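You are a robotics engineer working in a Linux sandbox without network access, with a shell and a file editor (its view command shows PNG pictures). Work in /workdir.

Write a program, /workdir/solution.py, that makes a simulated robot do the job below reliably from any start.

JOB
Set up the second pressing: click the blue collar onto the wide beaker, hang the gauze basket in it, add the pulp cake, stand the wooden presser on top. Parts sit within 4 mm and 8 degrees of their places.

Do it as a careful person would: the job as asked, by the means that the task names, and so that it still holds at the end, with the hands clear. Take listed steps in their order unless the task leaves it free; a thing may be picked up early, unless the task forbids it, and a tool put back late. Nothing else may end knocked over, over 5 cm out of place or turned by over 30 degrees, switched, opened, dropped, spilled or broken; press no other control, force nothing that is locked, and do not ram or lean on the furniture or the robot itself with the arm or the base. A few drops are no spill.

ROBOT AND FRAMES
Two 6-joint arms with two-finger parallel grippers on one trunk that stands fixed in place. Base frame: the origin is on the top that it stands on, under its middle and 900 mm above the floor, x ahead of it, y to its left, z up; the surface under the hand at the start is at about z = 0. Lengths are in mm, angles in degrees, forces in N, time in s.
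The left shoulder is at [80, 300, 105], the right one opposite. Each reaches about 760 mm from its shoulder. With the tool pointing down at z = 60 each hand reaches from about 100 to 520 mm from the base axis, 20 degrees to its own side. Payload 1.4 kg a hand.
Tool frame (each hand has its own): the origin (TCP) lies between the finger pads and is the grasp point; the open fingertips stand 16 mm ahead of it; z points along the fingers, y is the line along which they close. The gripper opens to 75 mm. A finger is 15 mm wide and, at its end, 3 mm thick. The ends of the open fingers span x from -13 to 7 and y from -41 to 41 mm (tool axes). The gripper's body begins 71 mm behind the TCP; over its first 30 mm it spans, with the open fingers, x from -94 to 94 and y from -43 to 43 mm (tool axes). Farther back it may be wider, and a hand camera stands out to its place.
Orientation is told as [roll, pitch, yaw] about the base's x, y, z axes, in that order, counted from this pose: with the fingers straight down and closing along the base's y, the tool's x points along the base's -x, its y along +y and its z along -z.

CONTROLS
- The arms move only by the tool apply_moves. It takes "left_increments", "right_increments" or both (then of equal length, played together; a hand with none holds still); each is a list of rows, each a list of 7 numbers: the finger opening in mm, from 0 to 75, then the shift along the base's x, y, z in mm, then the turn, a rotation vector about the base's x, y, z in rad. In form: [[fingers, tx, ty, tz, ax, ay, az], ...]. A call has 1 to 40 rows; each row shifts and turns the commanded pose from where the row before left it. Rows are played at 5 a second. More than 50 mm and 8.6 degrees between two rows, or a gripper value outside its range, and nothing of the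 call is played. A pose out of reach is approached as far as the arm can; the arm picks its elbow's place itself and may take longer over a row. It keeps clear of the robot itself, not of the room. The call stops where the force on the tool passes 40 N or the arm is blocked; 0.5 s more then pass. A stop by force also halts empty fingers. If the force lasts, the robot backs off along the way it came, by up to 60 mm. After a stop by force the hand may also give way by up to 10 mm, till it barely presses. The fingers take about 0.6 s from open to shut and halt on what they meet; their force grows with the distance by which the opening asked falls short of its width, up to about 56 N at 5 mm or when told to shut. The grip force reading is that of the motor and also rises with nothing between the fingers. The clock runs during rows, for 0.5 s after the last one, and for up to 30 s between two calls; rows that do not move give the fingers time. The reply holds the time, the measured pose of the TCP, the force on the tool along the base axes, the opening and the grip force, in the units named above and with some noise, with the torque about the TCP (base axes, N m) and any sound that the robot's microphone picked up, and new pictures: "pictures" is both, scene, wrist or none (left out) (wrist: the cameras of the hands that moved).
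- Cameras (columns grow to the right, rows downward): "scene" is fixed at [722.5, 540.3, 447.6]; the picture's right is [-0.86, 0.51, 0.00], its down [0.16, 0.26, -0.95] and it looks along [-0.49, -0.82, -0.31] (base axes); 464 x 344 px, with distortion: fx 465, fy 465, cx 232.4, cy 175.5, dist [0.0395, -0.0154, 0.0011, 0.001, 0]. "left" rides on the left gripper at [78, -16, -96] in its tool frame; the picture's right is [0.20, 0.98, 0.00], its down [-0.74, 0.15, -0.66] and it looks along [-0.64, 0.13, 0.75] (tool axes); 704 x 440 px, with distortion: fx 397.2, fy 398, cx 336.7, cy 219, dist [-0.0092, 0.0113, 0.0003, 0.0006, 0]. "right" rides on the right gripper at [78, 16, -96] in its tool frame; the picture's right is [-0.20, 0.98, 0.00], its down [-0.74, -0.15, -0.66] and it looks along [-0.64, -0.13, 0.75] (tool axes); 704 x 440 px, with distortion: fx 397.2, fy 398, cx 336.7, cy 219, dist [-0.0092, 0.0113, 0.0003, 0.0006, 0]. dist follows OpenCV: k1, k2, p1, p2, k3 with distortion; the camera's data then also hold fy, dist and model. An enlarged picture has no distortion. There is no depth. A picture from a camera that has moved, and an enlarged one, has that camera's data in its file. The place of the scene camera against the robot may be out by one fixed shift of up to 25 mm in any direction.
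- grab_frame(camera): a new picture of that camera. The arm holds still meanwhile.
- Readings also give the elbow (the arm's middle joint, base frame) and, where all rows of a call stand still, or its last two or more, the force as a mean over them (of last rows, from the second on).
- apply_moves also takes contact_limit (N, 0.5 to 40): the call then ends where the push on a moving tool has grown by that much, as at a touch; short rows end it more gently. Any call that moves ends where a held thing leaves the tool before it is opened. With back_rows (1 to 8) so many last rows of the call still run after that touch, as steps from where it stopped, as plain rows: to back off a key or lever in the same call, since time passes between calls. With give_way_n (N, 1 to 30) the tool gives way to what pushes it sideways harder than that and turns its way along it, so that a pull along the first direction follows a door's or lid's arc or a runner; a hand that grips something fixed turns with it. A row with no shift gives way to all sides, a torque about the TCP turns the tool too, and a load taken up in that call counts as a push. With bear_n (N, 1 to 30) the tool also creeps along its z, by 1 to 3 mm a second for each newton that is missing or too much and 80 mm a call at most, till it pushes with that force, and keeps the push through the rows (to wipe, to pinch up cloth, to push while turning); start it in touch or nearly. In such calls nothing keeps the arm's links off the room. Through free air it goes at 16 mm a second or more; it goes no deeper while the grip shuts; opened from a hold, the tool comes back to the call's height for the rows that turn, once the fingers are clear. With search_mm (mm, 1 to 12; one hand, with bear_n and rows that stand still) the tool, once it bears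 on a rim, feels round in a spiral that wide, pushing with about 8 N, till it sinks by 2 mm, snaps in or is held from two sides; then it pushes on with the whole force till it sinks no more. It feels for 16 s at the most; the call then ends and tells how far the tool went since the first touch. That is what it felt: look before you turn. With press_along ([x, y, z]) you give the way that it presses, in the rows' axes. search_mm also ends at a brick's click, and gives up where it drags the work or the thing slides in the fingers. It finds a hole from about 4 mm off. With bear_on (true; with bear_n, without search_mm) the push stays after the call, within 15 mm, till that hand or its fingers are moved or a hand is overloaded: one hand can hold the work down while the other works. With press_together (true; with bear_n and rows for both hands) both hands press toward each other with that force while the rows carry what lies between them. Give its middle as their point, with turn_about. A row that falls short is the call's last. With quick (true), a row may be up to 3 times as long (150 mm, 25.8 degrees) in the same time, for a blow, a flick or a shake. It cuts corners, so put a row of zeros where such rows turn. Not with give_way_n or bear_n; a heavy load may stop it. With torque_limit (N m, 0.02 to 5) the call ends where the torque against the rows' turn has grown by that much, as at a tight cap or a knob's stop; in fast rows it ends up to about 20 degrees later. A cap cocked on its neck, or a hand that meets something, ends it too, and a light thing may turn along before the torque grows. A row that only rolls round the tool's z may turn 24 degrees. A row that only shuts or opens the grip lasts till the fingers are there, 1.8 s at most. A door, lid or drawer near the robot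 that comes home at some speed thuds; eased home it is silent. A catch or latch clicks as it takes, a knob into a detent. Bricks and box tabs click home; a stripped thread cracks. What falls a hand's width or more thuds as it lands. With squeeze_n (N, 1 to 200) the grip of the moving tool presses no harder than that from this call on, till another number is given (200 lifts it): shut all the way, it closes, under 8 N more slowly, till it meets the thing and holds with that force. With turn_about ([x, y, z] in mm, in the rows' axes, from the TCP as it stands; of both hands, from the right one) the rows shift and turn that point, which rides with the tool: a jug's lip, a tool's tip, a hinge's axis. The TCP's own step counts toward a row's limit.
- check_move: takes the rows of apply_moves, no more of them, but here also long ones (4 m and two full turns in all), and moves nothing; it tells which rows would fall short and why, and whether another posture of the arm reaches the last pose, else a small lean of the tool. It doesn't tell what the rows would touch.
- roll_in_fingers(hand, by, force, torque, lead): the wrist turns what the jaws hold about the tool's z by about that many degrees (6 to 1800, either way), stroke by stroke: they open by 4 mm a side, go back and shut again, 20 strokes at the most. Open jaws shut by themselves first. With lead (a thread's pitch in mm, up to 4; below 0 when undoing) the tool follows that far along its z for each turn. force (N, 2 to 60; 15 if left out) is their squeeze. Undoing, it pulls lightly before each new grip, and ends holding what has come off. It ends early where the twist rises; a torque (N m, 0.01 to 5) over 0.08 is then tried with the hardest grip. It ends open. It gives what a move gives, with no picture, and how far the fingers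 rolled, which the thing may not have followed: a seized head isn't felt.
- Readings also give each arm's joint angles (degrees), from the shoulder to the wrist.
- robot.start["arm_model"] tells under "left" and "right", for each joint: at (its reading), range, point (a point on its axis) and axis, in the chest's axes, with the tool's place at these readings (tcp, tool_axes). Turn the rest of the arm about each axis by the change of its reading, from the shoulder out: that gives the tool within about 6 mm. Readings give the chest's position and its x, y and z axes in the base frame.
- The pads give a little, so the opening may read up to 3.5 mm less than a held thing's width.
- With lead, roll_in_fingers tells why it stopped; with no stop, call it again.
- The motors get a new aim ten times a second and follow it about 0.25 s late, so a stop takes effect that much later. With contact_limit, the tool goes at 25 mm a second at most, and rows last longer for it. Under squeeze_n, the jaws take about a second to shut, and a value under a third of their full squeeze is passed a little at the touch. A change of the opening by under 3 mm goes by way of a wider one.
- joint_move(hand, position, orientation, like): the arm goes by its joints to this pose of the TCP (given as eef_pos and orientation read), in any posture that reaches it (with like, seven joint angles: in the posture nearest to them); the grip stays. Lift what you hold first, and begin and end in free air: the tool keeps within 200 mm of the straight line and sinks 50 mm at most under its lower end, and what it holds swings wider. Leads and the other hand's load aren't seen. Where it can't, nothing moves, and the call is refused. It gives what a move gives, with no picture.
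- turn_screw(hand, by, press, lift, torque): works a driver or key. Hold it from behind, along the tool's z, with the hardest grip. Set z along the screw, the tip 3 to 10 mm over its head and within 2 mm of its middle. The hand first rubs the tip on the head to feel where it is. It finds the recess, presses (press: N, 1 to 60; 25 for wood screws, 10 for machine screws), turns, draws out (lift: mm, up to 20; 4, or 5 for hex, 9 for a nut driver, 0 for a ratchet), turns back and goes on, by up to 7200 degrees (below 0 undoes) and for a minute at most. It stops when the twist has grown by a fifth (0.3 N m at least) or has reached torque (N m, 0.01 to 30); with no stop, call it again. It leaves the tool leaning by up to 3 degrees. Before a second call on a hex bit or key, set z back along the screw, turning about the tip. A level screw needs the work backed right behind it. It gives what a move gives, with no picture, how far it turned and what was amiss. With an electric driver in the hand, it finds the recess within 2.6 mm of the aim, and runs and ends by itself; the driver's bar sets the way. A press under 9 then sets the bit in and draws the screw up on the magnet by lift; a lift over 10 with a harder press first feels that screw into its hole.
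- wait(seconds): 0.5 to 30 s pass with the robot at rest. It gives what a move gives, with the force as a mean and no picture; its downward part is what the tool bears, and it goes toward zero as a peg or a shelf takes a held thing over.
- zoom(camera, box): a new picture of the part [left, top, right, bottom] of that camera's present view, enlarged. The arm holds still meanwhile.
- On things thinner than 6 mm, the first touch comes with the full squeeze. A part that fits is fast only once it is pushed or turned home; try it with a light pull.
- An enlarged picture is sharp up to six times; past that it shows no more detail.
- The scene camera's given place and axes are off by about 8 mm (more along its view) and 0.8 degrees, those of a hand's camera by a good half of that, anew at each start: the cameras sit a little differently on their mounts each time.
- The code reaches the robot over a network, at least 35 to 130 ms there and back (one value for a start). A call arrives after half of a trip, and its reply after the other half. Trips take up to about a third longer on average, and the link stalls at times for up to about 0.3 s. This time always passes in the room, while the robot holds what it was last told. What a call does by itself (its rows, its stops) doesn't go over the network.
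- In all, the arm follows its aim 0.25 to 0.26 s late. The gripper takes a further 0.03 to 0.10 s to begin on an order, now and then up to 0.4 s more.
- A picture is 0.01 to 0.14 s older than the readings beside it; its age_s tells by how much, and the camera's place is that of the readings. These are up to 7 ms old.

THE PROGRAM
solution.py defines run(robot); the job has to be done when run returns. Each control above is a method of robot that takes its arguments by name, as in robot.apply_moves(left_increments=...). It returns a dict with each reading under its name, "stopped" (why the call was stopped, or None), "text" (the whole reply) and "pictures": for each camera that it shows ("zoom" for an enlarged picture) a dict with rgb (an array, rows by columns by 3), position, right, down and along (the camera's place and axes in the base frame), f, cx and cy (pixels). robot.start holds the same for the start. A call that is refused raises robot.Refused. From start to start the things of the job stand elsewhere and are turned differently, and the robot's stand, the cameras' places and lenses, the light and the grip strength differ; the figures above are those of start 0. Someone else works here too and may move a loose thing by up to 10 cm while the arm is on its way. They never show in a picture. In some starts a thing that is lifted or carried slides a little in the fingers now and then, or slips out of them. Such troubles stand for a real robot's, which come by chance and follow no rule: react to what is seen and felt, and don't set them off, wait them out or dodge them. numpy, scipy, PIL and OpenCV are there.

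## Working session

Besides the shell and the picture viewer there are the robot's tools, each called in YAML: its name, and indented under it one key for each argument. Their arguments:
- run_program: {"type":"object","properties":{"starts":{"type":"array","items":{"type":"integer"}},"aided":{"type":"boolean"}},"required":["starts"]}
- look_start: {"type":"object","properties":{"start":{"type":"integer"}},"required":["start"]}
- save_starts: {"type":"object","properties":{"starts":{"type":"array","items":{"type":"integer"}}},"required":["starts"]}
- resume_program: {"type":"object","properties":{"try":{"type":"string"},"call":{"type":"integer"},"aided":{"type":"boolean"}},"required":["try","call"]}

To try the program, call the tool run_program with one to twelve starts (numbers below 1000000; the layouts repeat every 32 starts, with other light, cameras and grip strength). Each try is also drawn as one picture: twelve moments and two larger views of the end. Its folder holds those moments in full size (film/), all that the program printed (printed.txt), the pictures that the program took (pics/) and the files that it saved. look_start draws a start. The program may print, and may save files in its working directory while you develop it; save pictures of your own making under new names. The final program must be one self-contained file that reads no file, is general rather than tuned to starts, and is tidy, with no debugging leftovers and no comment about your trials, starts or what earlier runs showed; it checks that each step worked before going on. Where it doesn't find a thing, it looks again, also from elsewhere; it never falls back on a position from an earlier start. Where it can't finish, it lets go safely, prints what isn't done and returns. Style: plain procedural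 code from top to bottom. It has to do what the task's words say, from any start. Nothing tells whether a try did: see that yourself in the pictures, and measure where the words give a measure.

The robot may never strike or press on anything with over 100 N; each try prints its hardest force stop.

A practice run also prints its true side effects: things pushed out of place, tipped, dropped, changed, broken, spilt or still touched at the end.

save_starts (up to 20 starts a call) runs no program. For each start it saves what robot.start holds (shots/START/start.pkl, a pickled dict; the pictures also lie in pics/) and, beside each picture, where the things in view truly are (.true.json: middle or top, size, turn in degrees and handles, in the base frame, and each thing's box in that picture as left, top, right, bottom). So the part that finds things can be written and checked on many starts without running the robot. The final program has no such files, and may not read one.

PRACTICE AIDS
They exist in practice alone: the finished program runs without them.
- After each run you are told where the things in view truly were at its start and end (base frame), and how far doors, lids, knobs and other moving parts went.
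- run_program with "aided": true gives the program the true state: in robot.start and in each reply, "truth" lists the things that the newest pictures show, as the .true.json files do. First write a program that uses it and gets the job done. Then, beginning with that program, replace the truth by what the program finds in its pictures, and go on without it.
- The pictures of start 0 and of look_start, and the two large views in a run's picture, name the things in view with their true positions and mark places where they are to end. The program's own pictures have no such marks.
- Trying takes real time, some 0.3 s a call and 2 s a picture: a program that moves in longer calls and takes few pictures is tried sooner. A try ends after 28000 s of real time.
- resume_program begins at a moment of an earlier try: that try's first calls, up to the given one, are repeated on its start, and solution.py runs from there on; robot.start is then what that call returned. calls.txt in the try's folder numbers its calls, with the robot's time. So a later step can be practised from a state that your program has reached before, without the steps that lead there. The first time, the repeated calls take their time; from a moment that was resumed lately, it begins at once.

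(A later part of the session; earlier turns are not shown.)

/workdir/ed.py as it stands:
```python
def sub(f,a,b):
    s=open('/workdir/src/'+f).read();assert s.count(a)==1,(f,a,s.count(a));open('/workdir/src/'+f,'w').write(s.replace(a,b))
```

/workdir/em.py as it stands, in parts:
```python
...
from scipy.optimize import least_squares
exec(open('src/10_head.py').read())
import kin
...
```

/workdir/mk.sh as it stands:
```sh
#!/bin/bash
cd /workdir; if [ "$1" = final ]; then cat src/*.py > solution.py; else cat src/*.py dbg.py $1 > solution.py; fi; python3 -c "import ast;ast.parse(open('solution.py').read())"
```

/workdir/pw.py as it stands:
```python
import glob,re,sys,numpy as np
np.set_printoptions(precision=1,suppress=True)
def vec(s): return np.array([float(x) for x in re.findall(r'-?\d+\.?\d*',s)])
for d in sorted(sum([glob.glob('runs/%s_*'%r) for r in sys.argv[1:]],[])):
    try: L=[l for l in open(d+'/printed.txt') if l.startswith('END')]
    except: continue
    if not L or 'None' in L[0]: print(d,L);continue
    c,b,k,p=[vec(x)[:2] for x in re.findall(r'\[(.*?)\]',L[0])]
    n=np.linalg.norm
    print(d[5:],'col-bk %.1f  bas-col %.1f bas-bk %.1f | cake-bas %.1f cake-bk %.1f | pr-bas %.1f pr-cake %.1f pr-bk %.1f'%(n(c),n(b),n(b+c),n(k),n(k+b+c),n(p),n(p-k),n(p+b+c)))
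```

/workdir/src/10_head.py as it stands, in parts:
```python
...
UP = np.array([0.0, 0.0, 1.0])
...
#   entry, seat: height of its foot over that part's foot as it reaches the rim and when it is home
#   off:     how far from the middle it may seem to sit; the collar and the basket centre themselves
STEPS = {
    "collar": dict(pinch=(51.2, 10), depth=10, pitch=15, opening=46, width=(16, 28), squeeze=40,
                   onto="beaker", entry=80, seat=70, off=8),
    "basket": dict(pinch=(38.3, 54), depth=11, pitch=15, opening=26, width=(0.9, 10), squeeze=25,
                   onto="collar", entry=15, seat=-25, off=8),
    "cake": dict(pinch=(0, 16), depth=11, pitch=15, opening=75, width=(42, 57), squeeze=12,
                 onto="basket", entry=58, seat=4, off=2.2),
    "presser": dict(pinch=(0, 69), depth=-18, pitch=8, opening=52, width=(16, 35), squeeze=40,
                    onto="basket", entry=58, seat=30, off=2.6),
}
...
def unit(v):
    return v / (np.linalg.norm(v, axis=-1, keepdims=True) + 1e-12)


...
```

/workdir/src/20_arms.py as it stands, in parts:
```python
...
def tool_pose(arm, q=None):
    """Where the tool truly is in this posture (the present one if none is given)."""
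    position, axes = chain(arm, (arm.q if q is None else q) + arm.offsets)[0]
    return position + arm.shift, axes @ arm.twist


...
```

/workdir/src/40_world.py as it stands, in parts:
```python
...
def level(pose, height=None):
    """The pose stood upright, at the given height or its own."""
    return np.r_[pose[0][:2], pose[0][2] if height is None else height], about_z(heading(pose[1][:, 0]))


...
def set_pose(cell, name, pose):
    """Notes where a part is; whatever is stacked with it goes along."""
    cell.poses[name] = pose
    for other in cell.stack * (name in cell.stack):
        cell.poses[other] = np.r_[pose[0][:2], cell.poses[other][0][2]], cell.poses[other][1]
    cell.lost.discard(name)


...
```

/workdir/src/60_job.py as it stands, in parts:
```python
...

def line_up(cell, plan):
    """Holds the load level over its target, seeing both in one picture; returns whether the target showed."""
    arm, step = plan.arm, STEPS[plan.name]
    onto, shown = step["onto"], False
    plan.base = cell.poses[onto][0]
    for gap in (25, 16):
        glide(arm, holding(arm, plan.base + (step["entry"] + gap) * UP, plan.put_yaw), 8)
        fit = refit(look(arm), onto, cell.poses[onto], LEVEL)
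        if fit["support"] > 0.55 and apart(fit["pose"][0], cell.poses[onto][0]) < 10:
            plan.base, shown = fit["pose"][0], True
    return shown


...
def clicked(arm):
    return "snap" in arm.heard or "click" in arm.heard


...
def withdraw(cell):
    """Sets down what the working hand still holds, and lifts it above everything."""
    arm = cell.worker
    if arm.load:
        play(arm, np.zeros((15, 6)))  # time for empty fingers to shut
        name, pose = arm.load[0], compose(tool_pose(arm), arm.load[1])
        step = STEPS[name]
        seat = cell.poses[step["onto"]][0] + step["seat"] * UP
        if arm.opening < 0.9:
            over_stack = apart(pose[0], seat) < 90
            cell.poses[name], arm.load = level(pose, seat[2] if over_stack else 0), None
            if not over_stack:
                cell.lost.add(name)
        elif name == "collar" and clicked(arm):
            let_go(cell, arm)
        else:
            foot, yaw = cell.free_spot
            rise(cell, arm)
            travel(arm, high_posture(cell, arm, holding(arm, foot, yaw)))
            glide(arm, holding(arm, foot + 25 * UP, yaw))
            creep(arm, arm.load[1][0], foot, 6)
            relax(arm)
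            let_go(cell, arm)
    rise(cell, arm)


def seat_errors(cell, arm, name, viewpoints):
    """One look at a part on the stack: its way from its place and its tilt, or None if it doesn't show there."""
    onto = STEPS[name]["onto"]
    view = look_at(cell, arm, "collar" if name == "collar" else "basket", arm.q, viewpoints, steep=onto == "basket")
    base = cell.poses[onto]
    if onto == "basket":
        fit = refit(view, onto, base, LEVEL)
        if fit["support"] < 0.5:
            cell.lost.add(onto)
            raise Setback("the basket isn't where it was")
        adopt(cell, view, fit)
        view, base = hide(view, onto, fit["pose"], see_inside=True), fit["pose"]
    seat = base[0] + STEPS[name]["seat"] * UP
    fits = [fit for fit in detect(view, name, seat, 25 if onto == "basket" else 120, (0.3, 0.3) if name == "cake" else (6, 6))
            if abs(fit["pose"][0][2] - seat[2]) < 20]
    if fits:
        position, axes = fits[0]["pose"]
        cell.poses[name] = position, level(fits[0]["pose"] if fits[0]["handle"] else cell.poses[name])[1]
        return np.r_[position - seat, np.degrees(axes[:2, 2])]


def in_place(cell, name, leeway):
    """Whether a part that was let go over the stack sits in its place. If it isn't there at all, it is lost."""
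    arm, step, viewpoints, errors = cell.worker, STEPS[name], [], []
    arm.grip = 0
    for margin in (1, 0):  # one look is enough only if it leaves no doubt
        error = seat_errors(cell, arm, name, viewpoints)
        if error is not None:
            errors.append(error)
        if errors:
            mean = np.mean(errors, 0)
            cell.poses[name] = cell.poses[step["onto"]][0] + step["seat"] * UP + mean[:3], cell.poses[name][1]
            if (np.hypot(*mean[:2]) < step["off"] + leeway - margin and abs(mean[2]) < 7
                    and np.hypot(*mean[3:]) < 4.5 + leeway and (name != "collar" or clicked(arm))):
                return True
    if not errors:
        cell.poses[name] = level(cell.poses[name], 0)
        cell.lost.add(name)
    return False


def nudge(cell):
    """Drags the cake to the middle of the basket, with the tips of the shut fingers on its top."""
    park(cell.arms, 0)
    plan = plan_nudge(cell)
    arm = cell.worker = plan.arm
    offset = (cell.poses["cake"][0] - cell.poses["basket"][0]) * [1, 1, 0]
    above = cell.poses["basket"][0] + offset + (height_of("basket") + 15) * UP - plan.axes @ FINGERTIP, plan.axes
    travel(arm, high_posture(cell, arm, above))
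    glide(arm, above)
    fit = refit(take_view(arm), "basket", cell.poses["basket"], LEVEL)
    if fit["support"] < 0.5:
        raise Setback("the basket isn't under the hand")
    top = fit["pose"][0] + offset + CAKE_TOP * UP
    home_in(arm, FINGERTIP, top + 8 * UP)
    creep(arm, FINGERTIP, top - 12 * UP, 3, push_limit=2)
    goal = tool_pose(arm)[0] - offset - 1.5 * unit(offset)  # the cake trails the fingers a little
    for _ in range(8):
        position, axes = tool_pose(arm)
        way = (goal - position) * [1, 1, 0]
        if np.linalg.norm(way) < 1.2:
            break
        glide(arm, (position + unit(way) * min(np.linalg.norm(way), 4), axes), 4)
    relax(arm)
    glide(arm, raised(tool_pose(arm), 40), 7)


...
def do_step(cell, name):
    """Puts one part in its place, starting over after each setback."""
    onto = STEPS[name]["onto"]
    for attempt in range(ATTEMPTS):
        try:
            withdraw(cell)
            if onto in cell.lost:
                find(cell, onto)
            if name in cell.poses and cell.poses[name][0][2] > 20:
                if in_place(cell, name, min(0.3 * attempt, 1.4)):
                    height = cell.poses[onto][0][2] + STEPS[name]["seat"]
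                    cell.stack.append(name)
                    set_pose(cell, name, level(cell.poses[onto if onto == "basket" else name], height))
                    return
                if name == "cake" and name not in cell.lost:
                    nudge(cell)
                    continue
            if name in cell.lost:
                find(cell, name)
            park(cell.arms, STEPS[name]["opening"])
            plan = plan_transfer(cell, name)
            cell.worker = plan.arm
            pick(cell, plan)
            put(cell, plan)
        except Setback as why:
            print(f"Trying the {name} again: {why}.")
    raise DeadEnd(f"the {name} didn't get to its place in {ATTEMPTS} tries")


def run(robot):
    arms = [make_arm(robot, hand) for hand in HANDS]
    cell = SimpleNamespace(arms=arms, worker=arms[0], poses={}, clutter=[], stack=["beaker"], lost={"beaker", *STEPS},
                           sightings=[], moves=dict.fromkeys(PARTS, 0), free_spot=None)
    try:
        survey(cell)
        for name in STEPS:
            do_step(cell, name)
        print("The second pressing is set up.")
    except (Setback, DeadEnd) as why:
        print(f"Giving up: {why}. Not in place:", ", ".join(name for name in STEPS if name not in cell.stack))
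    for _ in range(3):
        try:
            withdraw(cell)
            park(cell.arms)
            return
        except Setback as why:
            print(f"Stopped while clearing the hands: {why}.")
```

```bash
cd /workdir && python3 pw.py 030 034 035; grep -h "SEAT" runs/035_*/printed.txt runs/034_*/printed.txt | sed 's/  */ /g' | sort | cut -c1-150
```

```text
030_start149 col-bk 0.6  bas-col 1.4 bas-bk 1.8 | cake-bas 1.5 cake-bk 1.3 | pr-bas 0.8 pr-cake 2.2 pr-bk 2.1
030_start164 col-bk 0.8  bas-col 1.8 bas-bk 1.0 | cake-bas 2.2 cake-bk 3.2 | pr-bas 1.6 pr-cake 2.2 pr-bk 2.2
030_start172 col-bk 0.4  bas-col 1.2 bas-bk 1.6 | cake-bas 1.6 cake-bk 2.2 | pr-bas 0.6 pr-cake 1.4 pr-bk 2.1
030_start175 col-bk 0.6  bas-col 1.7 bas-bk 1.2 | cake-bas 2.3 cake-bk 1.3 | pr-bas 1.0 pr-cake 2.0 pr-bk 1.5
030_start182 col-bk 0.1  bas-col 1.8 bas-bk 1.7 | cake-bas 1.4 cake-bk 3.1 | pr-bas 1.6 pr-cake 1.0 pr-bk 3.0
030_start186 col-bk 0.5  bas-col 1.7 bas-bk 1.5 | cake-bas 0.5 cake-bk 2.0 | pr-bas 1.8 pr-cake 1.4 pr-bk 3.2
030_start188 col-bk 0.3  bas-col 1.0 bas-bk 1.3 | cake-bas 1.3 cake-bk 0.0 | pr-bas 1.0 pr-cake 2.2 pr-bk 2.2
034_start193 col-bk 0.8  bas-col 1.1 bas-bk 1.4 | cake-bas 1.5 cake-bk 2.8 | pr-bas 0.9 pr-cake 1.0 pr-bk 2.2
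034_start197 col-bk 0.5  bas-col 1.4 bas-bk 0.9 | cake-bas 1.3 cake-bk 1.4 | pr-bas 1.3 pr-cake 0.0 pr-bk 1.4
034_start198 col-bk 0.5  bas-col 164.9 bas-bk 164.4 | cake-bas 162.9 cake-bk 158.2 | pr-bas 238.8 pr-cake 127.3 pr-bk 120.8
034_start199 col-bk 0.2  bas-col 2.2 bas-bk 2.0 | cake-bas 1.1 cake-bk 1.1 | pr-bas 0.4 pr-cake 1.4 pr-bk 2.4
034_start200 col-bk 0.8  bas-col 1.5 bas-bk 1.6 | cake-bas 2.4 cake-bk 1.0 | pr-bas 0.2 pr-cake 2.2 pr-bk 1.5
034_start202 col-bk 0.5  bas-col 1.1 bas-bk 1.0 | cake-bas 2.2 cake-bk 1.5 | pr-bas 1.0 pr-cake 1.4 pr-bk 0.1
034_start206 col-bk 0.1  bas-col 0.5 bas-bk 0.4 | cake-bas 1.1 cake-bk 1.5 | pr-bas 0.7 pr-cake 1.0 pr-bk 1.0
034_start218 col-bk 0.6  bas-col 1.5 bas-bk 1.3 | cake-bas 0.8 cake-bk 1.0 | pr-bas 2.0 pr-cake 2.2 pr-bk 1.4
035_start198 col-bk 0.5  bas-col 2.1 bas-bk 1.9 | cake-bas 2.4 cake-bk 3.6 | pr-bas 1.6 pr-cake 4.0 pr-bk 2.2
035_start209 col-bk 0.8  bas-col 2.2 bas-bk 1.7 | cake-bas 0.8 cake-bk 2.3 | pr-bas 1.2 pr-cake 1.4 pr-bk 1.1
035_start212 col-bk 0.8  bas-col 0.5 bas-bk 0.9 | cake-bas 0.3 cake-bk 1.1 | pr-bas 2.2 pr-cake 2.2 pr-bk 3.0
035_start215 col-bk 0.5  bas-col 0.4 bas-bk 0.9 | cake-bas 0.8 cake-bk 1.0 | pr-bas 0.9 pr-cake 1.0 pr-bk 0.0
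035_start217 col-bk 0.4  bas-col 0.8 bas-bk 0.7 | cake-bas 1.5 cake-bk 2.2 | pr-bas 2.8 pr-cake 3.0 pr-bk 2.8
035_start219 col-bk 0.4  bas-col 0.7 bas-bk 0.7 | cake-bas 1.5 cake-bk 2.2 | pr-bas 0.7 pr-cake 2.2 pr-bk 0.1
035_start221 col-bk 0.6  bas-col 1.6 bas-bk 2.1 | cake-bas 1.4 cake-bk 1.3 | pr-bas 0.8 pr-cake 1.0 pr-bk 2.2
035_start223 col-bk 0.6  bas-col 2.7 bas-bk 2.1 | cake-bas 0.7 cake-bk 1.5 | pr-bas 0.4 pr-cake 1.0 pr-bk 2.3
 SEAT basket [ 0.5 1.7 0. 0.3 -0.2] true [-0.7 -0.3 0. ] 0
 SEAT basket [ 1.2 -0.7 -0. 0.6 -0.4] true [-0.2 -0.7 0. ] 0
 SEAT basket [ 2.2 -0.2 -0.6 0.3 0. ] true [0.4 0.3 0. ] 0
 SEAT basket [ 2.2 1.8 -0.8 0.2 0.1] true [ 1.4 -0.5 0. ] 0
 SEAT basket [ 2.3 3.4 -1.2 0.4 -0.2] true [0.6 1.3 0. ] 0
 SEAT basket [ 2.5 1.2 -0.5 0.1 -0.1] true [ 1.8 -1.1 0. ] 0
 SEAT basket [-0. -0.4 -0.5 0.5 -0.2] true [-0.5 0.1 0. ] 0
 SEAT basket [-0.2 -1.5 0.6 0.8 -0. ] true [-0.3 1.3 0. ] 0
 SEAT basket [-0.5 -0.7 -0.4 0.4 0.2] true [-2. -0.8 0. ] 0
 SEAT basket [-0.6 -2.6 0.6 0.8 -0.4] true [-1. -1.5 0. ] 0
 SEAT basket [-1. -1.2 -0.9 0.6 -0.2] true [-1.6 -1.8 0. ] 0
 SEAT basket [-1. 0.9 -0.5 1.1 -0.2] true [-0.9 -0.7 0. ] 0
 SEAT basket [-1.4 -0.2 0.4 0.5 -0.3] true [ 0. -0.3 0. ] 0
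 SEAT basket [-1.6 -2. -0.9 0.8 0. ] true [ 0.3 -1.7 0. ] 0
 SEAT basket [-2.6 -1.1 -1.2 0.8 0.1] true [-1.5 -2.2 0. ] 0
 SEAT cake [ 0. -0.6 0.5 -0. 0. ] true [ 0.7 -0.4 0. ] 0
 SEAT cake [ 0.2 4.5 -0.9 -0. 0. ] true [0.2 4.8 0. ] 0
 SEAT cake [ 0.3 -6.9 0. -0. -0. ] true [ 1.4 -7.4 0. ] 0
 SEAT cake [ 0.3 0.9 -0.7 0. -0. ] true [-0.8 0.2 0. ] 0
 SEAT cake [ 0.5 -1.4 0. 0. 0. ] true [-1.6 -1.4 0. ] 0
 SEAT cake [ 0.6 -0.1 0. -0. 0. ] true [-0.3 0.1 0. ] 0
 SEAT cake [ 0.6 -2. 0. -0. -0. ] true [-1. -2.2 0. ] 0
 SEAT cake [ 0.7 -5.2 -0.7 0. 0. ] true [ 1.4 -7.4 0. ] 0
 SEAT cake [ 0.7 0.4 -1. -0. -0. ] true [0.2 0.2 0. ] 0
 SEAT cake [ 0.8 -0.7 0. 0. 0. ] true [ 2. -0.9 0. ] 0
 SEAT cake [ 0.9 -1.8 -0.7 0. -0. ] true [-1.6 -1.4 0. ] 0
 SEAT cake [ 1. -0.6 -0. 0. -0. ] true [ 0.2 -2.4 0. ] 0
 SEAT cake [ 1. 1.5 0. 0. -0. ] true [1.1 0.8 0. ] 0
 SEAT cake [ 1. 5.7 -0. -0. -0. ] true [0.2 4.8 0. ] 0
 SEAT cake [ 1. 6.3 -0. -0. -0. ] true [0.4 5.6 0. ] 0
 SEAT cake [ 1.1 0.9 0.7 0. -0. ] true [0.7 0.9 0. ] 0
 SEAT cake [ 1.2 -1.2 0. 0. 0. ] true [ 0.2 -1.2 0. ] 0
 SEAT cake [ 1.4 0.6 0. -0. 0. ] true [ 0.7 -0.4 0. ] 0
 SEAT cake [ 1.5 0.3 -0.4 0. 0. ] true [0.2 0.2 0. ] 0
 SEAT cake [ 1.8 -0.6 0. -0. -0. ] true [ 2.4 -2.4 0. ] 0
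 SEAT cake [ 2. -1.8 0.7 0. -0. ] true [ 2. -0.9 0. ] 0
 SEAT cake [ 2.1 1. -0. -0. 0. ] true [2. 1.8 0. ] 0
 SEAT cake [ 2.2 6. -0.7 -0. -0. ] true [0.4 5.6 0. ] 0
 SEAT cake [ 3.3 2.8 0. -0. 0. ] true [2. 1.8 0. ] 0
 SEAT cake [ 3.5 -2. 0. 0. -0. ] true [ 2.4 -2.4 0. ] 0
 SEAT cake [-0.1 -0.4 0.8 -0. 0. ] true [1.1 0.8 0. ] 0
 SEAT cake [-0.1 -1.6 0.7 0. -0. ] true [ 0. -0.8 0. ] 0
 SEAT cake [-0.5 -0.2 -1. 0. -0. ] true [-1. -2.2 0. ] 0
 SEAT cake [-0.5 -2.1 -1.1 -0. 0. ] true [ 0.2 -0.4 0. ] 0
 SEAT cake [-0.7 0.2 0. 0. 0. ] true [1.4 0.6 0. ] 0
 SEAT cake [-0.8 -1.8 -0.5 0. -0. ] true [ 0. -0.8 0. ] 0
 SEAT cake [-0.9 -0. -1.2 0. -0. ] true [ 0.2 -0.4 0. ] 0
 SEAT cake [-2.1 -3.9 0.7 -0. -0. ] true [-1.8 -3.4 0. ] 0
 SEAT cake [-2.2 -3.6 0. 0. -0. ] true [-1.8 -3.4 0. ] 0
 SEAT cake [-2.7 -0.5 -0.7 0. -0. ] true [-4. -0.9 0. ] 0
 SEAT cake [-4.5 -2.6 -0.9 -0. 0. ] true [-4. -0.9 0. ] 0
 SEAT cake [0.3 1.9 0. 0. 0. ] true [1.4 0.6 0. ] 0
 SEAT collar [ 0.1 -0.5 0. 0.3 1. ] true [-0.1 -0.1 0. ] 0
 SEAT collar [ 0.5 0.1 1.3 1.3 -0.2] true [-0.1 0.5 0. ] 0
 SEAT collar [ 1.1 -0. 0.8 0.3 0.4] true [ 0.7 -0.3 0. ] 0
 SEAT collar [ 1.1 -0.8 -0.2 0.7 0.3] true [0.2 0.8 0. ] 0
 SEAT collar [ 1.2 -1.3 0.8 0.1 0.2] true [0.3 0.5 0. ] 0
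 SEAT collar [-0.2 0.2 1.9 0.8 0.6] true [0.3 0.3 0. ] 0
 SEAT collar [-0.3 -0.3 0.3 0.7 0.7] true [ 0.3 -0.3 0. ] 0
 SEAT collar [-0.3 1.2 2.2 0.9 0.2] true [0. 0.5 0. ] 0
 SEAT collar [-0.7 -0.6 0.8 0.9 0.6] true [0.1 0.2 0. ] 0
 SEAT collar [-1. 0.5 2. 0.8 0.2] true [-0.5 -0.2 0. ] 0
 SEAT collar [0.2 0.4 2.1 0.8 0.4] true [0. 0.5 0. ] 0
 SEAT collar [0.5 0.4 1.7 1.3 0.6] true [-0.5 0.3 0. ] 0
 SEAT collar [0.5 2. 0.8 0.9 0.6] true [-0.3 0.7 0. ] 0
 SEAT collar [0.8 0.5 1.1 0.3 0.7] true [-0.3 0.2 0. ] 0
 SEAT collar [1. 0.6 1.1 0.2 0.5] true [ 0.3 -0.5 0. ] 0
 SEAT collar [1.6 0.9 1.2 0.3 0.4] true [-0.3 -0.4 0. ] 0
 SEAT presser [ 0.1 -0.2 2.6 1.6 0.7] true [-0.3 -0.8 0. ] 0
 SEAT presser [ 0.1 -0.4 2.5 0.9 -1.1] true [ 0.2 -0.4 0. ] 0
 SEAT presser [ 0.1 0.6 2.9 -0.1 0.1] true [-0.8 0.2 0. ] 0
 SEAT presser [ 0.2 0.3 2.9 0.7 -0.3] true [1. 0.1 0. ] 0
 SEAT presser [ 0.3 0.9 2.9 -0. 0.2] true [0.2 1.6 0. ] 0
 SEAT presser [ 0.6 1. 3.1 0. -0.6] true [0.7 0.6 0. ] 0
 SEAT presser [ 1.3 -0.2 2.3 0.8 -0.5] true [ 2.4 -1.4 0. ] 0
 SEAT presser [ 5.1 6.7 -5.8 1.3 1. ] true [-0.8 0.2 0. ] 0
 SEAT presser [ 5.4 3.1 -5. 2.1 0.7] true [ 0.2 -0.4 0. ] 0
 SEAT presser [-0.4 1.5 2.8 0.6 -0.1] true [0.1 0.8 0. ] 0
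 SEAT presser [-0.6 -0.4 2.4 1.4 0.4] true [-0. -0.2 0. ] 0
 SEAT presser [-0.6 -0.6 2.4 1.1 1.3] true [-0.2 -0.3 0. ] 0
 SEAT presser [-0.7 0.6 3.6 1.1 0.5] true [0.2 1.2 0. ] 0
 SEAT presser [-1. -0.8 3. 0.5 -0.1] true [-0.3 0.2 0. ] 0
 SEAT presser [-1. 0.9 3. 0.4 -0.2] true [-1.8 1.2 0. ] 0
 SEAT presser [-1.1 0.6 2.9 2.1 0.6] true [0.4 0.6 0. ] 0
 SEAT presser [-1.4 0.3 2.3 -0.1 0.3] true [-2. 0.2 0. ] 0
 SEAT presser [-1.6 0.2 3.6 5.5 -2. ] true [-1.3 0.1 0. ] 0
 SEAT presser [-2.7 -0.5 4.3 1.4 -0.3] true [-1.3 0.1 0. ] 0
 SEAT presser [0.2 0.6 1.8 1.5 0.4] true [ 0.7 -0.1 0. ] 0
```

```bash
cd /workdir && cp -r src src_old5 && cat ed.py && python3 - <<'EOF'
from ed import sub
sub('60_job.py','''    goal = tool_pose(arm)[0] - offset - 1.5 * unit(offset)  # the cake trails the fingers a little
''','''    goal = tool_pose(arm)[0] - offset
''')
sub('60_job.py','''    arm, step, viewpoints, errors = cell.worker, STEPS[name], [], []
    arm.grip = 0
    for margin in (1, 0):  # one look is enough only if it leaves no doubt
        error = seat_errors(cell, arm, name, viewpoints)
        if error is not None:
            errors.append(error)
        if errors:
            mean = np.mean(errors, 0)
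            cell.poses[name] = cell.poses[step["onto"]][0] + step["seat"] * UP + mean[:3], cell.poses[name][1]
            if (np.hypot(*mean[:2]) < step["off"] + leeway - margin and abs(mean[2]) < 7
                    and np.hypot(*mean[3:]) < 4.5 + leeway and (name != "collar" or clicked(arm))):
                return True
    if not errors:
        cell.poses[name] = level(cell.poses[name], 0)
        cell.lost.add(name)
    return False
''','''    arm, step, viewpoints, errors = cell.worker, STEPS[name], [], []
    arm.grip = 0
    for _ in range(3):
        error = seat_errors(cell, arm, name, viewpoints)
        if error is None:
            continue
        errors.append(error)
        error = np.median(errors, 0)
        cell.poses[name] = seat_of(cell, name) + error[:3], cell.poses[name][1]
        margin = step["doubt"] * (len(errors) == 1)
        if (np.hypot(*error[:2]) < step["off"] + leeway - margin and abs(error[2]) < 7
                and np.hypot(*error[3:]) < 4.5 + leeway and (name != "collar" or clicked(arm))):
            return True
    if not errors:
        cell.poses[name] = level(cell.poses[name], 0)
        cell.lost.add(name)
    return False
''')
sub('60_job.py','''def line_up(cell, plan):''','''def seat_of(cell, name, base=None):
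    """Where a part's foot belongs, over the foot of the part that it goes onto (its known place if none is given)."""
    base = cell.poses[STEPS[name]["onto"]][0] if base is None else base
    return base + STEPS[name]["seat"] * UP + cell.cake_offset / 2


def line_up(cell, plan):''')
sub('60_job.py','''    onto, shown = step["onto"], False
    plan.base = cell.poses[onto][0]
''','''    onto, shown = step["onto"], False
    plan.base = cell.poses[onto][0] + cell.cake_offset / 2
''')
sub('60_job.py','''            plan.base, shown = fit["pose"][0], True''','''            plan.base, shown = fit["pose"][0] + cell.cake_offset / 2, True''')
sub('60_job.py','''        seat = cell.poses[step["onto"]][0] + step["seat"] * UP
        if arm.opening''','''        seat = seat_of(cell, name)
        if arm.opening''')
sub('60_job.py','''        step = STEPS[name]
        seat = seat_of''','''        seat = seat_of''')
sub('60_job.py','''    seat = base[0] + STEPS[name]["seat"] * UP
''','''    seat = seat_of(cell, name, base[0])
''')
sub('60_job.py','''                    height = cell.poses[onto][0][2] + STEPS[name]["seat"]
                    cell.stack.append(name)
                    set_pose(cell, name, level(cell.poses[onto if onto == "basket" else name], height))
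                    return
''','''                    add_to_stack(cell, name)
                    return
''')
sub('60_job.py','''def nudge(cell):''','''def add_to_stack(cell, name):
    onto, seat = STEPS[name]["onto"], seat_of(cell, name)
    if name == "cake":
        cell.cake_offset = (cell.poses[name][0] - seat) * [1, 1, 0]
    cell.stack.append(name)
    set_pose(cell, name, level(cell.poses[onto if onto == "basket" else name], seat[2]))


def nudge(cell):''')
sub('60_job.py','free_spot=None)','free_spot=None, cake_offset=np.zeros(3))')
sub('10_head.py','''#   off:     how far from the middle it may seem to sit; the collar and the basket centre themselves
''','''#   off:     how far from the middle it may seem to sit; the collar and the basket centre themselves
#   doubt:   by how much a single look may be out
''')
sub('10_head.py','seat=70, off=8)','seat=70, off=8, doubt=2)')
sub('10_head.py','seat=-25, off=8)','seat=-25, off=8, doubt=2)')
sub('10_head.py','seat=4, off=2.2)','seat=4, off=2, doubt=2)')
sub('10_head.py','seat=30, off=2.6)','seat=30, off=2.3, doubt=1)')
EOF
./mk.sh; grep -n "cake_offset" src/*.py; cat res.py
```

```text
def sub(f,a,b):
    s=open('/workdir/src/'+f).read();assert s.count(a)==1,(f,a,s.count(a));open('/workdir/src/'+f,'w').write(s.replace(a,b))
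src/60_job.py:189:    return base + STEPS[name]["seat"] * UP + cell.cake_offset / 2
src/60_job.py:196:    plan.base = cell.poses[onto][0] + cell.cake_offset / 2
src/60_job.py:201:            plan.base, shown = fit["pose"][0] + cell.cake_offset / 2, True
src/60_job.py:332:        cell.cake_offset = (cell.poses[name][0] - seat) * [1, 1, 0]
src/60_job.py:395:                           sightings=[], moves=dict.fromkeys(PARTS, 0), free_spot=None, cake_offset=np.zeros(3))
"""res.py RUN CPNAME [extra code] : builds solution.py to go on from that checkpoint; prints the call number"""
import sys,glob,os
d=glob.glob('runs/%s*'%sys.argv[1])[0];cp=sys.argv[2];n=int(cp.split('_')[-1]);part=cp.split('_')[0]
L=[l.split() for l in open(d+'/calls.txt') if 'apply_moves' in l]
extra=sys.argv[3] if len(sys.argv)>3 else ''
open('exr.py','w').write(f'''
def _run(robot):
    cell=restore(robot,'/workdir/{d}/cp_{cp}.pkl');DBG.cell=cell;DBG.last=robot.start;DBG.part='{part}';steps=list(STEPS)[list(STEPS).index('{part}'):]
    {extra}
    try:
        for name in steps: do_step(cell,name)
    except DeadEnd as why: print('DEAD',why)
    withdraw(cell);park(cell.arms)
''')
os.system('./mk.sh exr.py');print(os.path.basename(d),'call',L[n-1][0])
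```

run_program:
  starts: [224,225,226,227,228,229,230,231]
  aided: true

```text
start 224: the program ran to its end; ended at 436 s after 281 calls; force stops 0; side effects: none; picture: runs/036_start224/film.png
truly, at the start (base frame, mm): wide steel beaker middle [228.0, -285.0, 40.0], turned -90.0 degrees; gauze basket middle [167.0, -464.0, 30.0], turned -86.0 degrees; pulp cake middle [378.0, -369.0, 15.0], turned -87.0 degrees; wooden presser middle [345.0, -255.0, 39.0], turned -90.0 degrees; blue collar middle [171.0, -91.0, 8.0], turned 166.0 degrees; mixer speed dial middle [524.0, -356.0, 89.0], turned to -0.0 degrees (shut 0.0, open 105.0); steel saucer middle [378.0, -369.0, 4.0], turned -87.0 degrees; teaspoon middle [500.0, 265.0, 7.0], turned -6.0 degrees; mixer reset button middle [590.0, -296.0, 86.0], slid to -0.0 (shut 0.0, open 3.0); square bowl middle [341.0, 117.0, 32.0], turned -78.0 degrees; square plate middle [296.0, 156.0, 8.0], turned -85.0 degrees; steel tumbler middle [344.0, -487.0, 53.0], turned -90.0 degrees; strainer middle [447.0, -94.0, 76.0], turned -139.0 degrees; mixer grinder middle [628.0, -402.0, 100.0], turned -132.0 degrees; mixer coupler middle [628.0, -402.0, 184.0], turned to -0.0 degrees (shut 0.0, open 360.0); mixer cord middle [497.0, -523.0, 18.0]
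truly, at the end (base frame, mm): wide steel beaker middle [228.0, -285.0, 40.0], turned -90.0 degrees; gauze basket middle [219.0, -320.0, 75.0], turned -102.0 degrees; wooden presser middle [227.0, -286.0, 114.0], turned 151.0 degrees; blue collar middle [218.0, -254.0, 78.0], turned 108.0 degrees; steel saucer middle [378.0, -369.0, 4.0], turned -87.0 degrees; steel tumbler middle [344.0, -487.0, 53.0], turned -90.0 degrees; square plate middle [296.0, 156.0, 8.0], turned -85.0 degrees; square bowl middle [341.0, 117.0, 32.0], turned -78.0 degrees; chilli paste bowl middle [235.0, 97.0, 18.0], turned -90.0 degrees; mixer speed dial middle [524.0, -356.0, 89.0], turned to -0.0 degrees (shut 0.0, open 105.0); strainer middle [447.0, -94.0, 76.0], turned -139.0 degrees; mixer reset button middle [590.0, -296.0, 86.0], slid to -0.0 (shut 0.0, open 3.0); mixer coupler middle [628.0, -402.0, 184.0], turned to -0.0 degrees (shut 0.0, open 360.0); mixer cord middle [497.0, -523.0, 18.0]; coconut pulp middle [511.0, -40.0, 67.0]; peeled garlic clove middle [210.0, -628.0, 8.0]
truly, parts that move: mixer speed dial turns from 0 (shut) to 105 (open) degrees: -0 at the start, -0 to -0 on the way, -0 at the end; mixer reset button slides from 0 (shut) to 3 (open) mm: -0 at the start, -0 to -0 on the way, -0 at the end; mixer coupler turns from 0 (shut) to 360 (open) degrees: -0 at the start, -0 to -0 on the way, -0 at the end

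start 225: the program ran to its end; ended at 439 s after 262 calls; force stops 0; side effects: none; picture: runs/036_start225/film.png
truly, at the start (base frame, mm): wide steel beaker middle [228.0, 15.0, 40.0], turned -90.0 degrees; gauze basket middle [188.0, -163.0, 30.0], turned -84.0 degrees; pulp cake middle [396.0, -77.0, 15.0], turned -93.0 degrees; wooden presser middle [345.0, 45.0, 39.0], turned -90.0 degrees; blue collar middle [245.0, 198.0, 8.0], turned -88.0 degrees; strainer middle [445.0, 206.0, 76.0], turned -140.0 degrees; coconut pulp middle [511.0, 259.0, 67.0]; steel tumbler middle [344.0, -187.0, 53.0], turned -90.0 degrees; steel pot middle [513.0, 261.0, 50.0], turned -90.0 degrees; mixer cord middle [497.0, -223.0, 18.0]; square bowl middle [341.0, 417.0, 32.0], turned -78.0 degrees; kitchen scale tare button middle [545.0, -364.0, 19.0], slid to -0.0 (shut 0.0, open 2.0); peeled garlic clove middle [230.0, -331.0, 8.0]; garlic bowl middle [220.0, -330.0, 12.0], turned -90.0 degrees; chilli paste bowl middle [235.0, 397.0, 18.0], turned -90.0 degrees; square plate middle [296.0, 456.0, 8.0], turned -85.0 degrees
truly, at the end (base frame, mm): wide steel beaker middle [228.0, 15.0, 40.0], turned -90.0 degrees; gauze basket middle [212.0, -18.0, 75.0], turned -117.0 degrees; pulp cake middle [228.0, 11.0, 62.0], turned -156.0 degrees; wooden presser middle [227.0, 12.0, 114.0], turned -137.0 degrees; blue collar middle [246.0, -12.0, 78.0], turned -57.0 degrees; peeled garlic clove middle [230.0, -331.0, 8.0]; garlic bowl middle [220.0, -330.0, 12.0], turned -90.0 degrees; steel tumbler middle [344.0, -187.0, 53.0], turned -90.0 degrees; chilli paste bowl middle [235.0, 397.0, 18.0], turned -90.0 degrees; mixer plug middle [260.0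, -573.0, 210.0], turned -180.0 degrees; square bowl middle [341.0, 417.0, 32.0], turned -78.0 degrees; socket switch middle [182.0, -580.0, 209.0], turned to 8.0 degrees (shut -8.0, open 8.0); strainer middle [445.0, 206.0, 76.0], turned -140.0 degrees; square plate middle [296.0, 456.0, 8.0], turned -85.0 degrees; coconut pulp middle [511.0, 259.0, 67.0]; steel pot middle [513.0, 261.0, 50.0], turned -90.0 degrees
truly, parts that move: kitchen scale tare button slides from 0 (shut) to 2 (open) mm: -0 at the start, -0 to -0 on the way, -0 at the end; mixer speed dial turns from 0 (shut) to 105 (open) degrees: -0 at the start, -0 to -0 on the way, -0 at the end; mixer coupler turns from 0 (shut) to 360 (open) degrees: -0 at the start, -0 to -0 on the way, -0 at the end; mixer reset button slides from 0 (shut) to 3 (open) mm: -0 at the start, -0 to -0 on the way, -0 at the end; socket switch turns from -8 (shut) to 8 (open) degrees: 8 at the start, 8 to 8 on the way, 8 at the end; top right counter unit drawer slides from 0 (shut) to 475 (open) mm: 0 at the start, 0 to 0 on the way, 0 at the end

start 226: the program ran to its end; ended at 399 s after 188 calls; force stops 0; side effects: none; picture: runs/036_start226/film.png
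truly, at the start (base frame, mm): wide steel beaker middle [228.0, 15.0, 40.0], turned -90.0 degrees; gauze basket middle [200.0, -159.0, 30.0], turned -93.0 degrees; pulp cake middle [394.0, -64.0, 15.0], turned -94.0 degrees; wooden presser middle [345.0, 45.0, 39.0], turned -90.0 degrees; blue collar middle [195.0, 201.0, 8.0], turned -92.0 degrees; strainer middle [446.0, 206.0, 76.0], turned -140.0 degrees; coconut pulp middle [514.0, 258.0, 67.0]; steel tumbler middle [344.0, -187.0, 53.0], turned -90.0 degrees; steel pot middle [513.0, 261.0, 50.0], turned -90.0 degrees; mixer cord middle [497.0, -223.0, 18.0]; square bowl middle [341.0, 417.0, 32.0], turned -78.0 degrees; kitchen scale tare button middle [545.0, -364.0, 19.0], slid to -0.0 (shut 0.0, open 2.0); garlic bowl middle [220.0, -330.0, 12.0], turned -90.0 degrees; chilli paste bowl middle [235.0, 397.0, 18.0], turned -90.0 degrees; square plate middle [296.0, 456.0, 8.0], turned -85.0 degrees; steel saucer middle [394.0, -64.0, 4.0], turned -94.0 degrees
truly, at the end (base frame, mm): wide steel beaker middle [228.0, 15.0, 40.0], turned -90.0 degrees; gauze basket middle [212.0, -196.0, 32.0], turned -87.0 degrees; pulp cake middle [394.0, -64.0, 15.0], turned -94.0 degrees; wooden presser middle [345.0, 45.0, 39.0], turned -90.0 degrees; blue collar middle [245.0, -13.0, 78.0], turned -59.0 degrees; chilli paste bowl middle [235.0, 397.0, 18.0], turned -90.0 degrees; garlic bowl middle [220.0, -330.0, 12.0], turned -90.0 degrees; steel tumbler middle [344.0, -187.0, 53.0], turned -90.0 degrees; mixer plug middle [260.0, -573.0, 210.0], turned -180.0 degrees; square bowl middle [341.0, 417.0, 32.0], turned -78.0 degrees; strainer middle [446.0, 206.0, 76.0], turned -140.0 degrees; socket switch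 middle [182.0, -580.0, 209.0], turned to 8.0 degrees (shut -8.0, open 8.0); square plate middle [296.0, 456.0, 8.0], turned -85.0 degrees; coconut pulp middle [514.0, 258.0, 67.0]; steel pot middle [513.0, 261.0, 50.0], turned -90.0 degrees; mixer cord middle [497.0, -223.0, 18.0]
truly, parts that move: kitchen scale tare button slides from 0 (shut) to 2 (open) mm: -0 at the start, -0 to -0 on the way, -0 at the end; mixer speed dial turns from 0 (shut) to 105 (open) degrees: -0 at the start, -0 to -0 on the way, -0 at the end; mixer reset button slides from 0 (shut) to 3 (open) mm: -0 at the start, -0 to -0 on the way, -0 at the end; socket switch turns from -8 (shut) to 8 (open) degrees: 8 at the start, 8 to 8 on the way, 8 at the end

start 227: the program ran to its end; ended at 442 s after 255 calls; force stops 0; side effects: none; picture: runs/036_start227/film.png
truly, at the start (base frame, mm): wide steel beaker middle [228.0, 65.0, 40.0], turned -90.0 degrees; gauze basket middle [189.0, -119.0, 30.0], turned -93.0 degrees; pulp cake middle [361.0, -11.0, 15.0], turned -85.0 degrees; wooden presser middle [345.0, 95.0, 39.0], turned -90.0 degrees; blue collar middle [237.0, 260.0, 8.0], turned 165.0 degrees; strainer middle [446.0, 257.0, 76.0], turned -139.0 degrees; coconut pulp middle [511.0, 310.0, 67.0]; steel pot middle [513.0, 311.0, 50.0], turned -90.0 degrees; kitchen scale tare button middle [545.0, -314.0, 19.0], slid to -0.0 (shut 0.0, open 2.0); steel tumbler middle [344.0, -137.0, 53.0], turned -90.0 degrees; mixer cord middle [497.0, -173.0, 18.0]; square bowl middle [341.0, 467.0, 32.0], turned -78.0 degrees; garlic bowl middle [220.0, -280.0, 12.0], turned -90.0 degrees; chilli paste bowl middle [235.0, 447.0, 18.0], turned -90.0 degrees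; kitchen scale middle [600.0, -400.0, 9.0], turned 180.0 degrees; square plate middle [296.0, 506.0, 8.0], turned -85.0 degrees
truly, at the end (base frame, mm): wide steel beaker middle [228.0, 65.0, 40.0], turned -90.0 degrees; gauze basket middle [216.0, 32.0, 75.0], turned -112.0 degrees; wooden presser middle [230.0, 64.0, 114.0], turned -105.0 degrees; blue collar middle [195.0, 67.0, 78.0], turned 177.0 degrees; mixer plug middle [260.0, -523.0, 210.0], turned -180.0 degrees; socket switch middle [182.0, -530.0, 209.0], turned to 8.0 degrees (shut -8.0, open 8.0); peeled garlic clove middle [230.0, -281.0, 8.0]; garlic bowl middle [220.0, -280.0, 12.0], turned -90.0 degrees; steel tumbler middle [344.0, -137.0, 53.0], turned -90.0 degrees; strainer middle [446.0, 257.0, 76.0], turned -139.0 degrees; chilli paste bowl middle [235.0, 447.0, 18.0], turned -90.0 degrees; square bowl middle [341.0, 467.0, 32.0], turned -78.0 degrees; coconut pulp middle [511.0, 310.0, 67.0]; square plate middle [296.0, 506.0, 8.0], turned -85.0 degrees; steel pot middle [513.0, 311.0, 50.0], turned -90.0 degrees; mixer cord middle [497.0, -173.0, 18.0]
truly, parts that move: kitchen scale tare button slides from 0 (shut) to 2 (open) mm: -0 at the start, -0 to -0 on the way, -0 at the end; mixer reset button slides from 0 (shut) to 3 (open) mm: -0 at the start, -0 to -0 on the way, -0 at the end; mixer speed dial turns from 0 (shut) to 105 (open) degrees: -0 at the start, -0 to -0 on the way, -0 at the end; socket switch turns from -8 (shut) to 8 (open) degrees: 8 at the start, 8 to 8 on the way, 8 at the end

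start 228: the program ran to its end; ended at 360 s after 217 calls; force stops 0; side effects: none; picture: runs/036_start228/film.png
truly, at the start (base frame, mm): wide steel beaker middle [228.0, -35.0, 40.0], turned -90.0 degrees; gauze basket middle [211.0, -201.0, 30.0], turned -98.0 degrees; pulp cake middle [376.0, -122.0, 15.0], turned -86.0 degrees; wooden presser middle [345.0, -5.0, 39.0], turned -90.0 degrees; blue collar middle [209.0, 135.0, 8.0], turned 167.0 degrees; steel tumbler middle [344.0, -237.0, 53.0], turned -90.0 degrees; square bowl middle [341.0, 367.0, 32.0], turned -78.0 degrees; strainer middle [448.0, 156.0, 76.0], turned -139.0 degrees; mixer cord middle [497.0, -273.0, 18.0]; coconut pulp middle [512.0, 210.0, 67.0]; steel pot middle [513.0, 211.0, 50.0], turned -90.0 degrees; square plate middle [296.0, 406.0, 8.0], turned -85.0 degrees; chilli paste bowl middle [235.0, 347.0, 18.0], turned -90.0 degrees; steel saucer middle [376.0, -122.0, 4.0], turned -86.0 degrees; peeled garlic clove middle [230.0, -381.0, 8.0]; garlic bowl middle [220.0, -380.0, 12.0], turned -90.0 degrees
truly, at the end (base frame, mm): wide steel beaker middle [228.0, -35.0, 40.0], turned -90.0 degrees; gauze basket middle [203.0, -63.0, 75.0], turned -131.0 degrees; wooden presser middle [226.0, -36.0, 114.0], turned -136.0 degrees; blue collar middle [204.0, -13.0, 78.0], turned 138.0 degrees; steel tumbler middle [344.0, -237.0, 53.0], turned -90.0 degrees; chilli paste bowl middle [235.0, 347.0, 18.0], turned -90.0 degrees; square bowl middle [341.0, 367.0, 32.0], turned -78.0 degrees; peeled garlic clove middle [230.0, -381.0, 8.0]; garlic bowl middle [220.0, -380.0, 12.0], turned -90.0 degrees; peeled garlic clove middle [210.0, -378.0, 8.0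]; square plate middle [296.0, 406.0, 8.0], turned -85.0 degrees; strainer middle [448.0, 156.0, 76.0], turned -139.0 degrees; steel saucer middle [376.0, -122.0, 4.0], turned -86.0 degrees; coconut pulp middle [512.0, 210.0, 67.0]; mixer cord middle [497.0, -273.0, 18.0]; steel pot middle [513.0, 211.0, 50.0], turned -90.0 degrees
truly, parts that move: mixer speed dial turns from 0 (shut) to 105 (open) degrees: -0 at the start, -0 to -0 on the way, -0 at the end; mixer reset button slides from 0 (shut) to 3 (open) mm: -0 at the start, -0 to -0 on the way, -0 at the end; kitchen scale tare button slides from 0 (shut) to 2 (open) mm: -0 at the start, -0 to -0 on the way, -0 at the end

start 229: the program ran to its end; ended at 362 s after 209 calls; force stops 0; side effects: none; picture: runs/036_start229/film.png
truly, at the start (base frame, mm): wide steel beaker middle [228.0, 15.0, 40.0], turned -90.0 degrees; gauze basket middle [193.0, -161.0, 30.0], turned -67.0 degrees; pulp cake middle [374.0, -67.0, 15.0], turned -83.0 degrees; wooden presser middle [345.0, 45.0, 39.0], turned -90.0 degrees; blue collar middle [243.0, 238.0, 8.0], turned 8.0 degrees; strainer middle [446.0, 206.0, 76.0], turned -140.0 degrees; coconut pulp middle [511.0, 259.0, 67.0]; steel tumbler middle [344.0, -187.0, 53.0], turned -90.0 degrees; steel pot middle [513.0, 261.0, 50.0], turned -90.0 degrees; square bowl middle [341.0, 417.0, 32.0], turned -78.0 degrees; mixer cord middle [497.0, -223.0, 18.0]; kitchen scale tare button middle [545.0, -364.0, 19.0], slid to -0.0 (shut 0.0, open 2.0); garlic bowl middle [220.0, -330.0, 12.0], turned -90.0 degrees; chilli paste bowl middle [235.0, 397.0, 18.0], turned -90.0 degrees; square plate middle [296.0, 456.0, 8.0], turned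 -85.0 degrees; steel saucer middle [374.0, -67.0, 4.0], turned -83.0 degrees
truly, at the end (base frame, mm): wide steel beaker middle [228.0, 15.0, 40.0], turned -90.0 degrees; gauze basket middle [215.0, -17.0, 75.0], turned -112.0 degrees; pulp cake middle [228.0, 16.0, 62.0], turned -38.0 degrees; wooden presser middle [229.0, 16.0, 114.0], turned -134.0 degrees; blue collar middle [197.0, 4.0, 78.0], turned -160.0 degrees; peeled garlic clove middle [230.0, -331.0, 8.0]; garlic bowl middle [220.0, -330.0, 12.0], turned -90.0 degrees; steel tumbler middle [344.0, -187.0, 53.0], turned -90.0 degrees; chilli paste bowl middle [235.0, 397.0, 18.0], turned -90.0 degrees; mixer plug middle [260.0, -573.0, 210.0], turned -180.0 degrees; square bowl middle [341.0, 417.0, 32.0], turned -78.0 degrees; socket switch middle [182.0, -580.0, 209.0], turned to 8.0 degrees (shut -8.0, open 8.0); strainer middle [446.0, 206.0, 76.0], turned -140.0 degrees; square plate middle [296.0, 456.0, 8.0], turned -85.0 degrees; coconut pulp middle [511.0, 259.0, 67.0]; steel pot middle [513.0, 261.0, 50.0], turned -90.0 degrees
truly, parts that move: kitchen scale tare button slides from 0 (shut) to 2 (open) mm: -0 at the start, -0 to -0 on the way, -0 at the end; mixer speed dial turns from 0 (shut) to 105 (open) degrees: -0 at the start, -0 to -0 on the way, -0 at the end; mixer reset button slides from 0 (shut) to 3 (open) mm: -0 at the start, -0 to -0 on the way, -0 at the end; socket switch turns from -8 (shut) to 8 (open) degrees: 8 at the start, 8 to 8 on the way, 8 at the end

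start 230: the program ran to its end; ended at 535 s after 315 calls; force stops 0; side effects: none; picture: runs/036_start230/film.png
truly, at the start (base frame, mm): wide steel beaker middle [228.0, 15.0, 40.0], turned -90.0 degrees; gauze basket middle [207.0, -183.0, 30.0], turned -85.0 degrees; pulp cake middle [353.0, -82.0, 15.0], turned -95.0 degrees; wooden presser middle [345.0, 45.0, 39.0], turned -90.0 degrees; blue collar middle [269.0, 209.0, 8.0], turned 79.0 degrees; strainer middle [447.0, 206.0, 76.0], turned -139.0 degrees; coconut pulp middle [512.0, 259.0, 67.0]; steel tumbler middle [344.0, -187.0, 53.0], turned -90.0 degrees; steel pot middle [513.0, 261.0, 50.0], turned -90.0 degrees; mixer cord middle [497.0, -223.0, 18.0]; square bowl middle [341.0, 417.0, 32.0], turned -78.0 degrees; kitchen scale tare button middle [545.0, -364.0, 19.0], slid to -0.0 (shut 0.0, open 2.0); garlic bowl middle [220.0, -330.0, 12.0], turned -90.0 degrees; chilli paste bowl middle [235.0, 397.0, 18.0], turned -90.0 degrees; square plate middle [296.0, 456.0, 8.0], turned -85.0 degrees; steel saucer middle [353.0, -82.0, 4.0], turned -95.0 degrees
truly, at the end (base frame, mm): wide steel beaker middle [228.0, 15.0, 40.0], turned -90.0 degrees; gauze basket middle [214.0, -17.0, 75.0], turned -114.0 degrees; pulp cake middle [229.0, 16.0, 62.0], turned -68.0 degrees; wooden presser middle [229.0, 17.0, 114.0], turned -135.0 degrees; blue collar middle [235.0, 47.0, 78.0], turned 78.0 degrees; garlic bowl middle [220.0, -330.0, 12.0], turned -90.0 degrees; steel tumbler middle [344.0, -187.0, 53.0], turned -90.0 degrees; chilli paste bowl middle [235.0, 397.0, 18.0], turned -90.0 degrees; mixer plug middle [260.0, -573.0, 210.0], turned -180.0 degrees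; square bowl middle [341.0, 417.0, 32.0], turned -78.0 degrees; socket switch middle [182.0, -580.0, 209.0], turned to 8.0 degrees (shut -8.0, open 8.0); strainer middle [447.0, 206.0, 76.0], turned -139.0 degrees; square plate middle [296.0, 456.0, 8.0], turned -85.0 degrees; coconut pulp middle [512.0, 259.0, 67.0]; steel pot middle [513.0, 261.0, 50.0], turned -90.0 degrees; steel saucer middle [353.0, -82.0, 4.0], turned -95.0 degrees
truly, parts that move: kitchen scale tare button slides from 0 (shut) to 2 (open) mm: -0 at the start, -0 to -0 on the way, -0 at the end; mixer reset button slides from 0 (shut) to 3 (open) mm: -0 at the start, -0 to -0 on the way, -0 at the end; socket switch turns from -8 (shut) to 8 (open) degrees: 8 at the start, 8 to 8 on the way, 8 at the end; mixer speed dial turns from 0 (shut) to 105 (open) degrees: -0 at the start, -0 to -0 on the way, -0 at the end; mixer coupler turns from 0 (shut) to 360 (open) degrees: -0 at the start, -0 to -0 on the way, -0 at the end

start 231: the program ran to its end; ended at 358 s after 216 calls; force stops 0; side effects: none; picture: runs/036_start231/film.png
truly, at the start (base frame, mm): wide steel beaker middle [228.0, 15.0, 40.0], turned -90.0 degrees; gauze basket middle [202.0, -175.0, 30.0], turned -99.0 degrees; pulp cake middle [355.0, -60.0, 15.0], turned -89.0 degrees; wooden presser middle [345.0, 45.0, 39.0], turned -90.0 degrees; blue collar middle [269.0, 219.0, 8.0], turned -12.0 degrees; strainer middle [446.0, 206.0, 76.0], turned -140.0 degrees; coconut pulp middle [510.0, 259.0, 67.0]; steel tumbler middle [344.0, -187.0, 53.0], turned -90.0 degrees; steel pot middle [513.0, 261.0, 50.0], turned -90.0 degrees; mixer cord middle [497.0, -223.0, 18.0]; square bowl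 middle [341.0, 417.0, 32.0], turned -78.0 degrees; kitchen scale tare button middle [545.0, -364.0, 19.0], slid to -0.0 (shut 0.0, open 2.0); garlic bowl middle [220.0, -330.0, 12.0], turned -90.0 degrees; chilli paste bowl middle [235.0, 397.0, 18.0], turned -90.0 degrees; square plate middle [296.0, 456.0, 8.0], turned -85.0 degrees; steel saucer middle [355.0, -60.0, 4.0], turned -89.0 degrees
truly, at the end (base frame, mm): wide steel beaker middle [228.0, 15.0, 40.0], turned -90.0 degrees; gauze basket middle [221.0, -21.0, 75.0], turned -99.0 degrees; pulp cake middle [223.0, 15.0, 62.0], turned -164.0 degrees; wooden presser middle [225.0, 14.0, 114.0], turned -136.0 degrees; blue collar middle [200.0, -2.0, 78.0], turned -149.0 degrees; peeled garlic clove middle [230.0, -331.0, 8.0]; garlic bowl middle [220.0, -330.0, 12.0], turned -90.0 degrees; steel tumbler middle [344.0, -187.0, 53.0], turned -90.0 degrees; chilli paste bowl middle [235.0, 397.0, 18.0], turned -90.0 degrees; mixer plug middle [260.0, -573.0, 210.0], turned -180.0 degrees; square bowl middle [341.0, 417.0, 32.0], turned -78.0 degrees; socket switch middle [182.0, -580.0, 209.0], turned to 8.0 degrees (shut -8.0, open 8.0); strainer middle [446.0, 206.0, 76.0], turned -140.0 degrees; square plate middle [296.0, 456.0, 8.0], turned -85.0 degrees; coconut pulp middle [510.0, 259.0, 67.0]; steel pot middle [513.0, 261.0, 50.0], turned -90.0 degrees
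truly, parts that move: kitchen scale tare button slides from 0 (shut) to 2 (open) mm: -0 at the start, -0 to -0 on the way, -0 at the end; mixer speed dial turns from 0 (shut) to 105 (open) degrees: -0 at the start, -0 to -0 on the way, -0 at the end; mixer reset button slides from 0 (shut) to 3 (open) mm: -0 at the start, -0 to -0 on the way, -0 at the end; socket switch turns from -8 (shut) to 8 (open) degrees: 8 at the start, 8 to 8 on the way, 8 at the end
```

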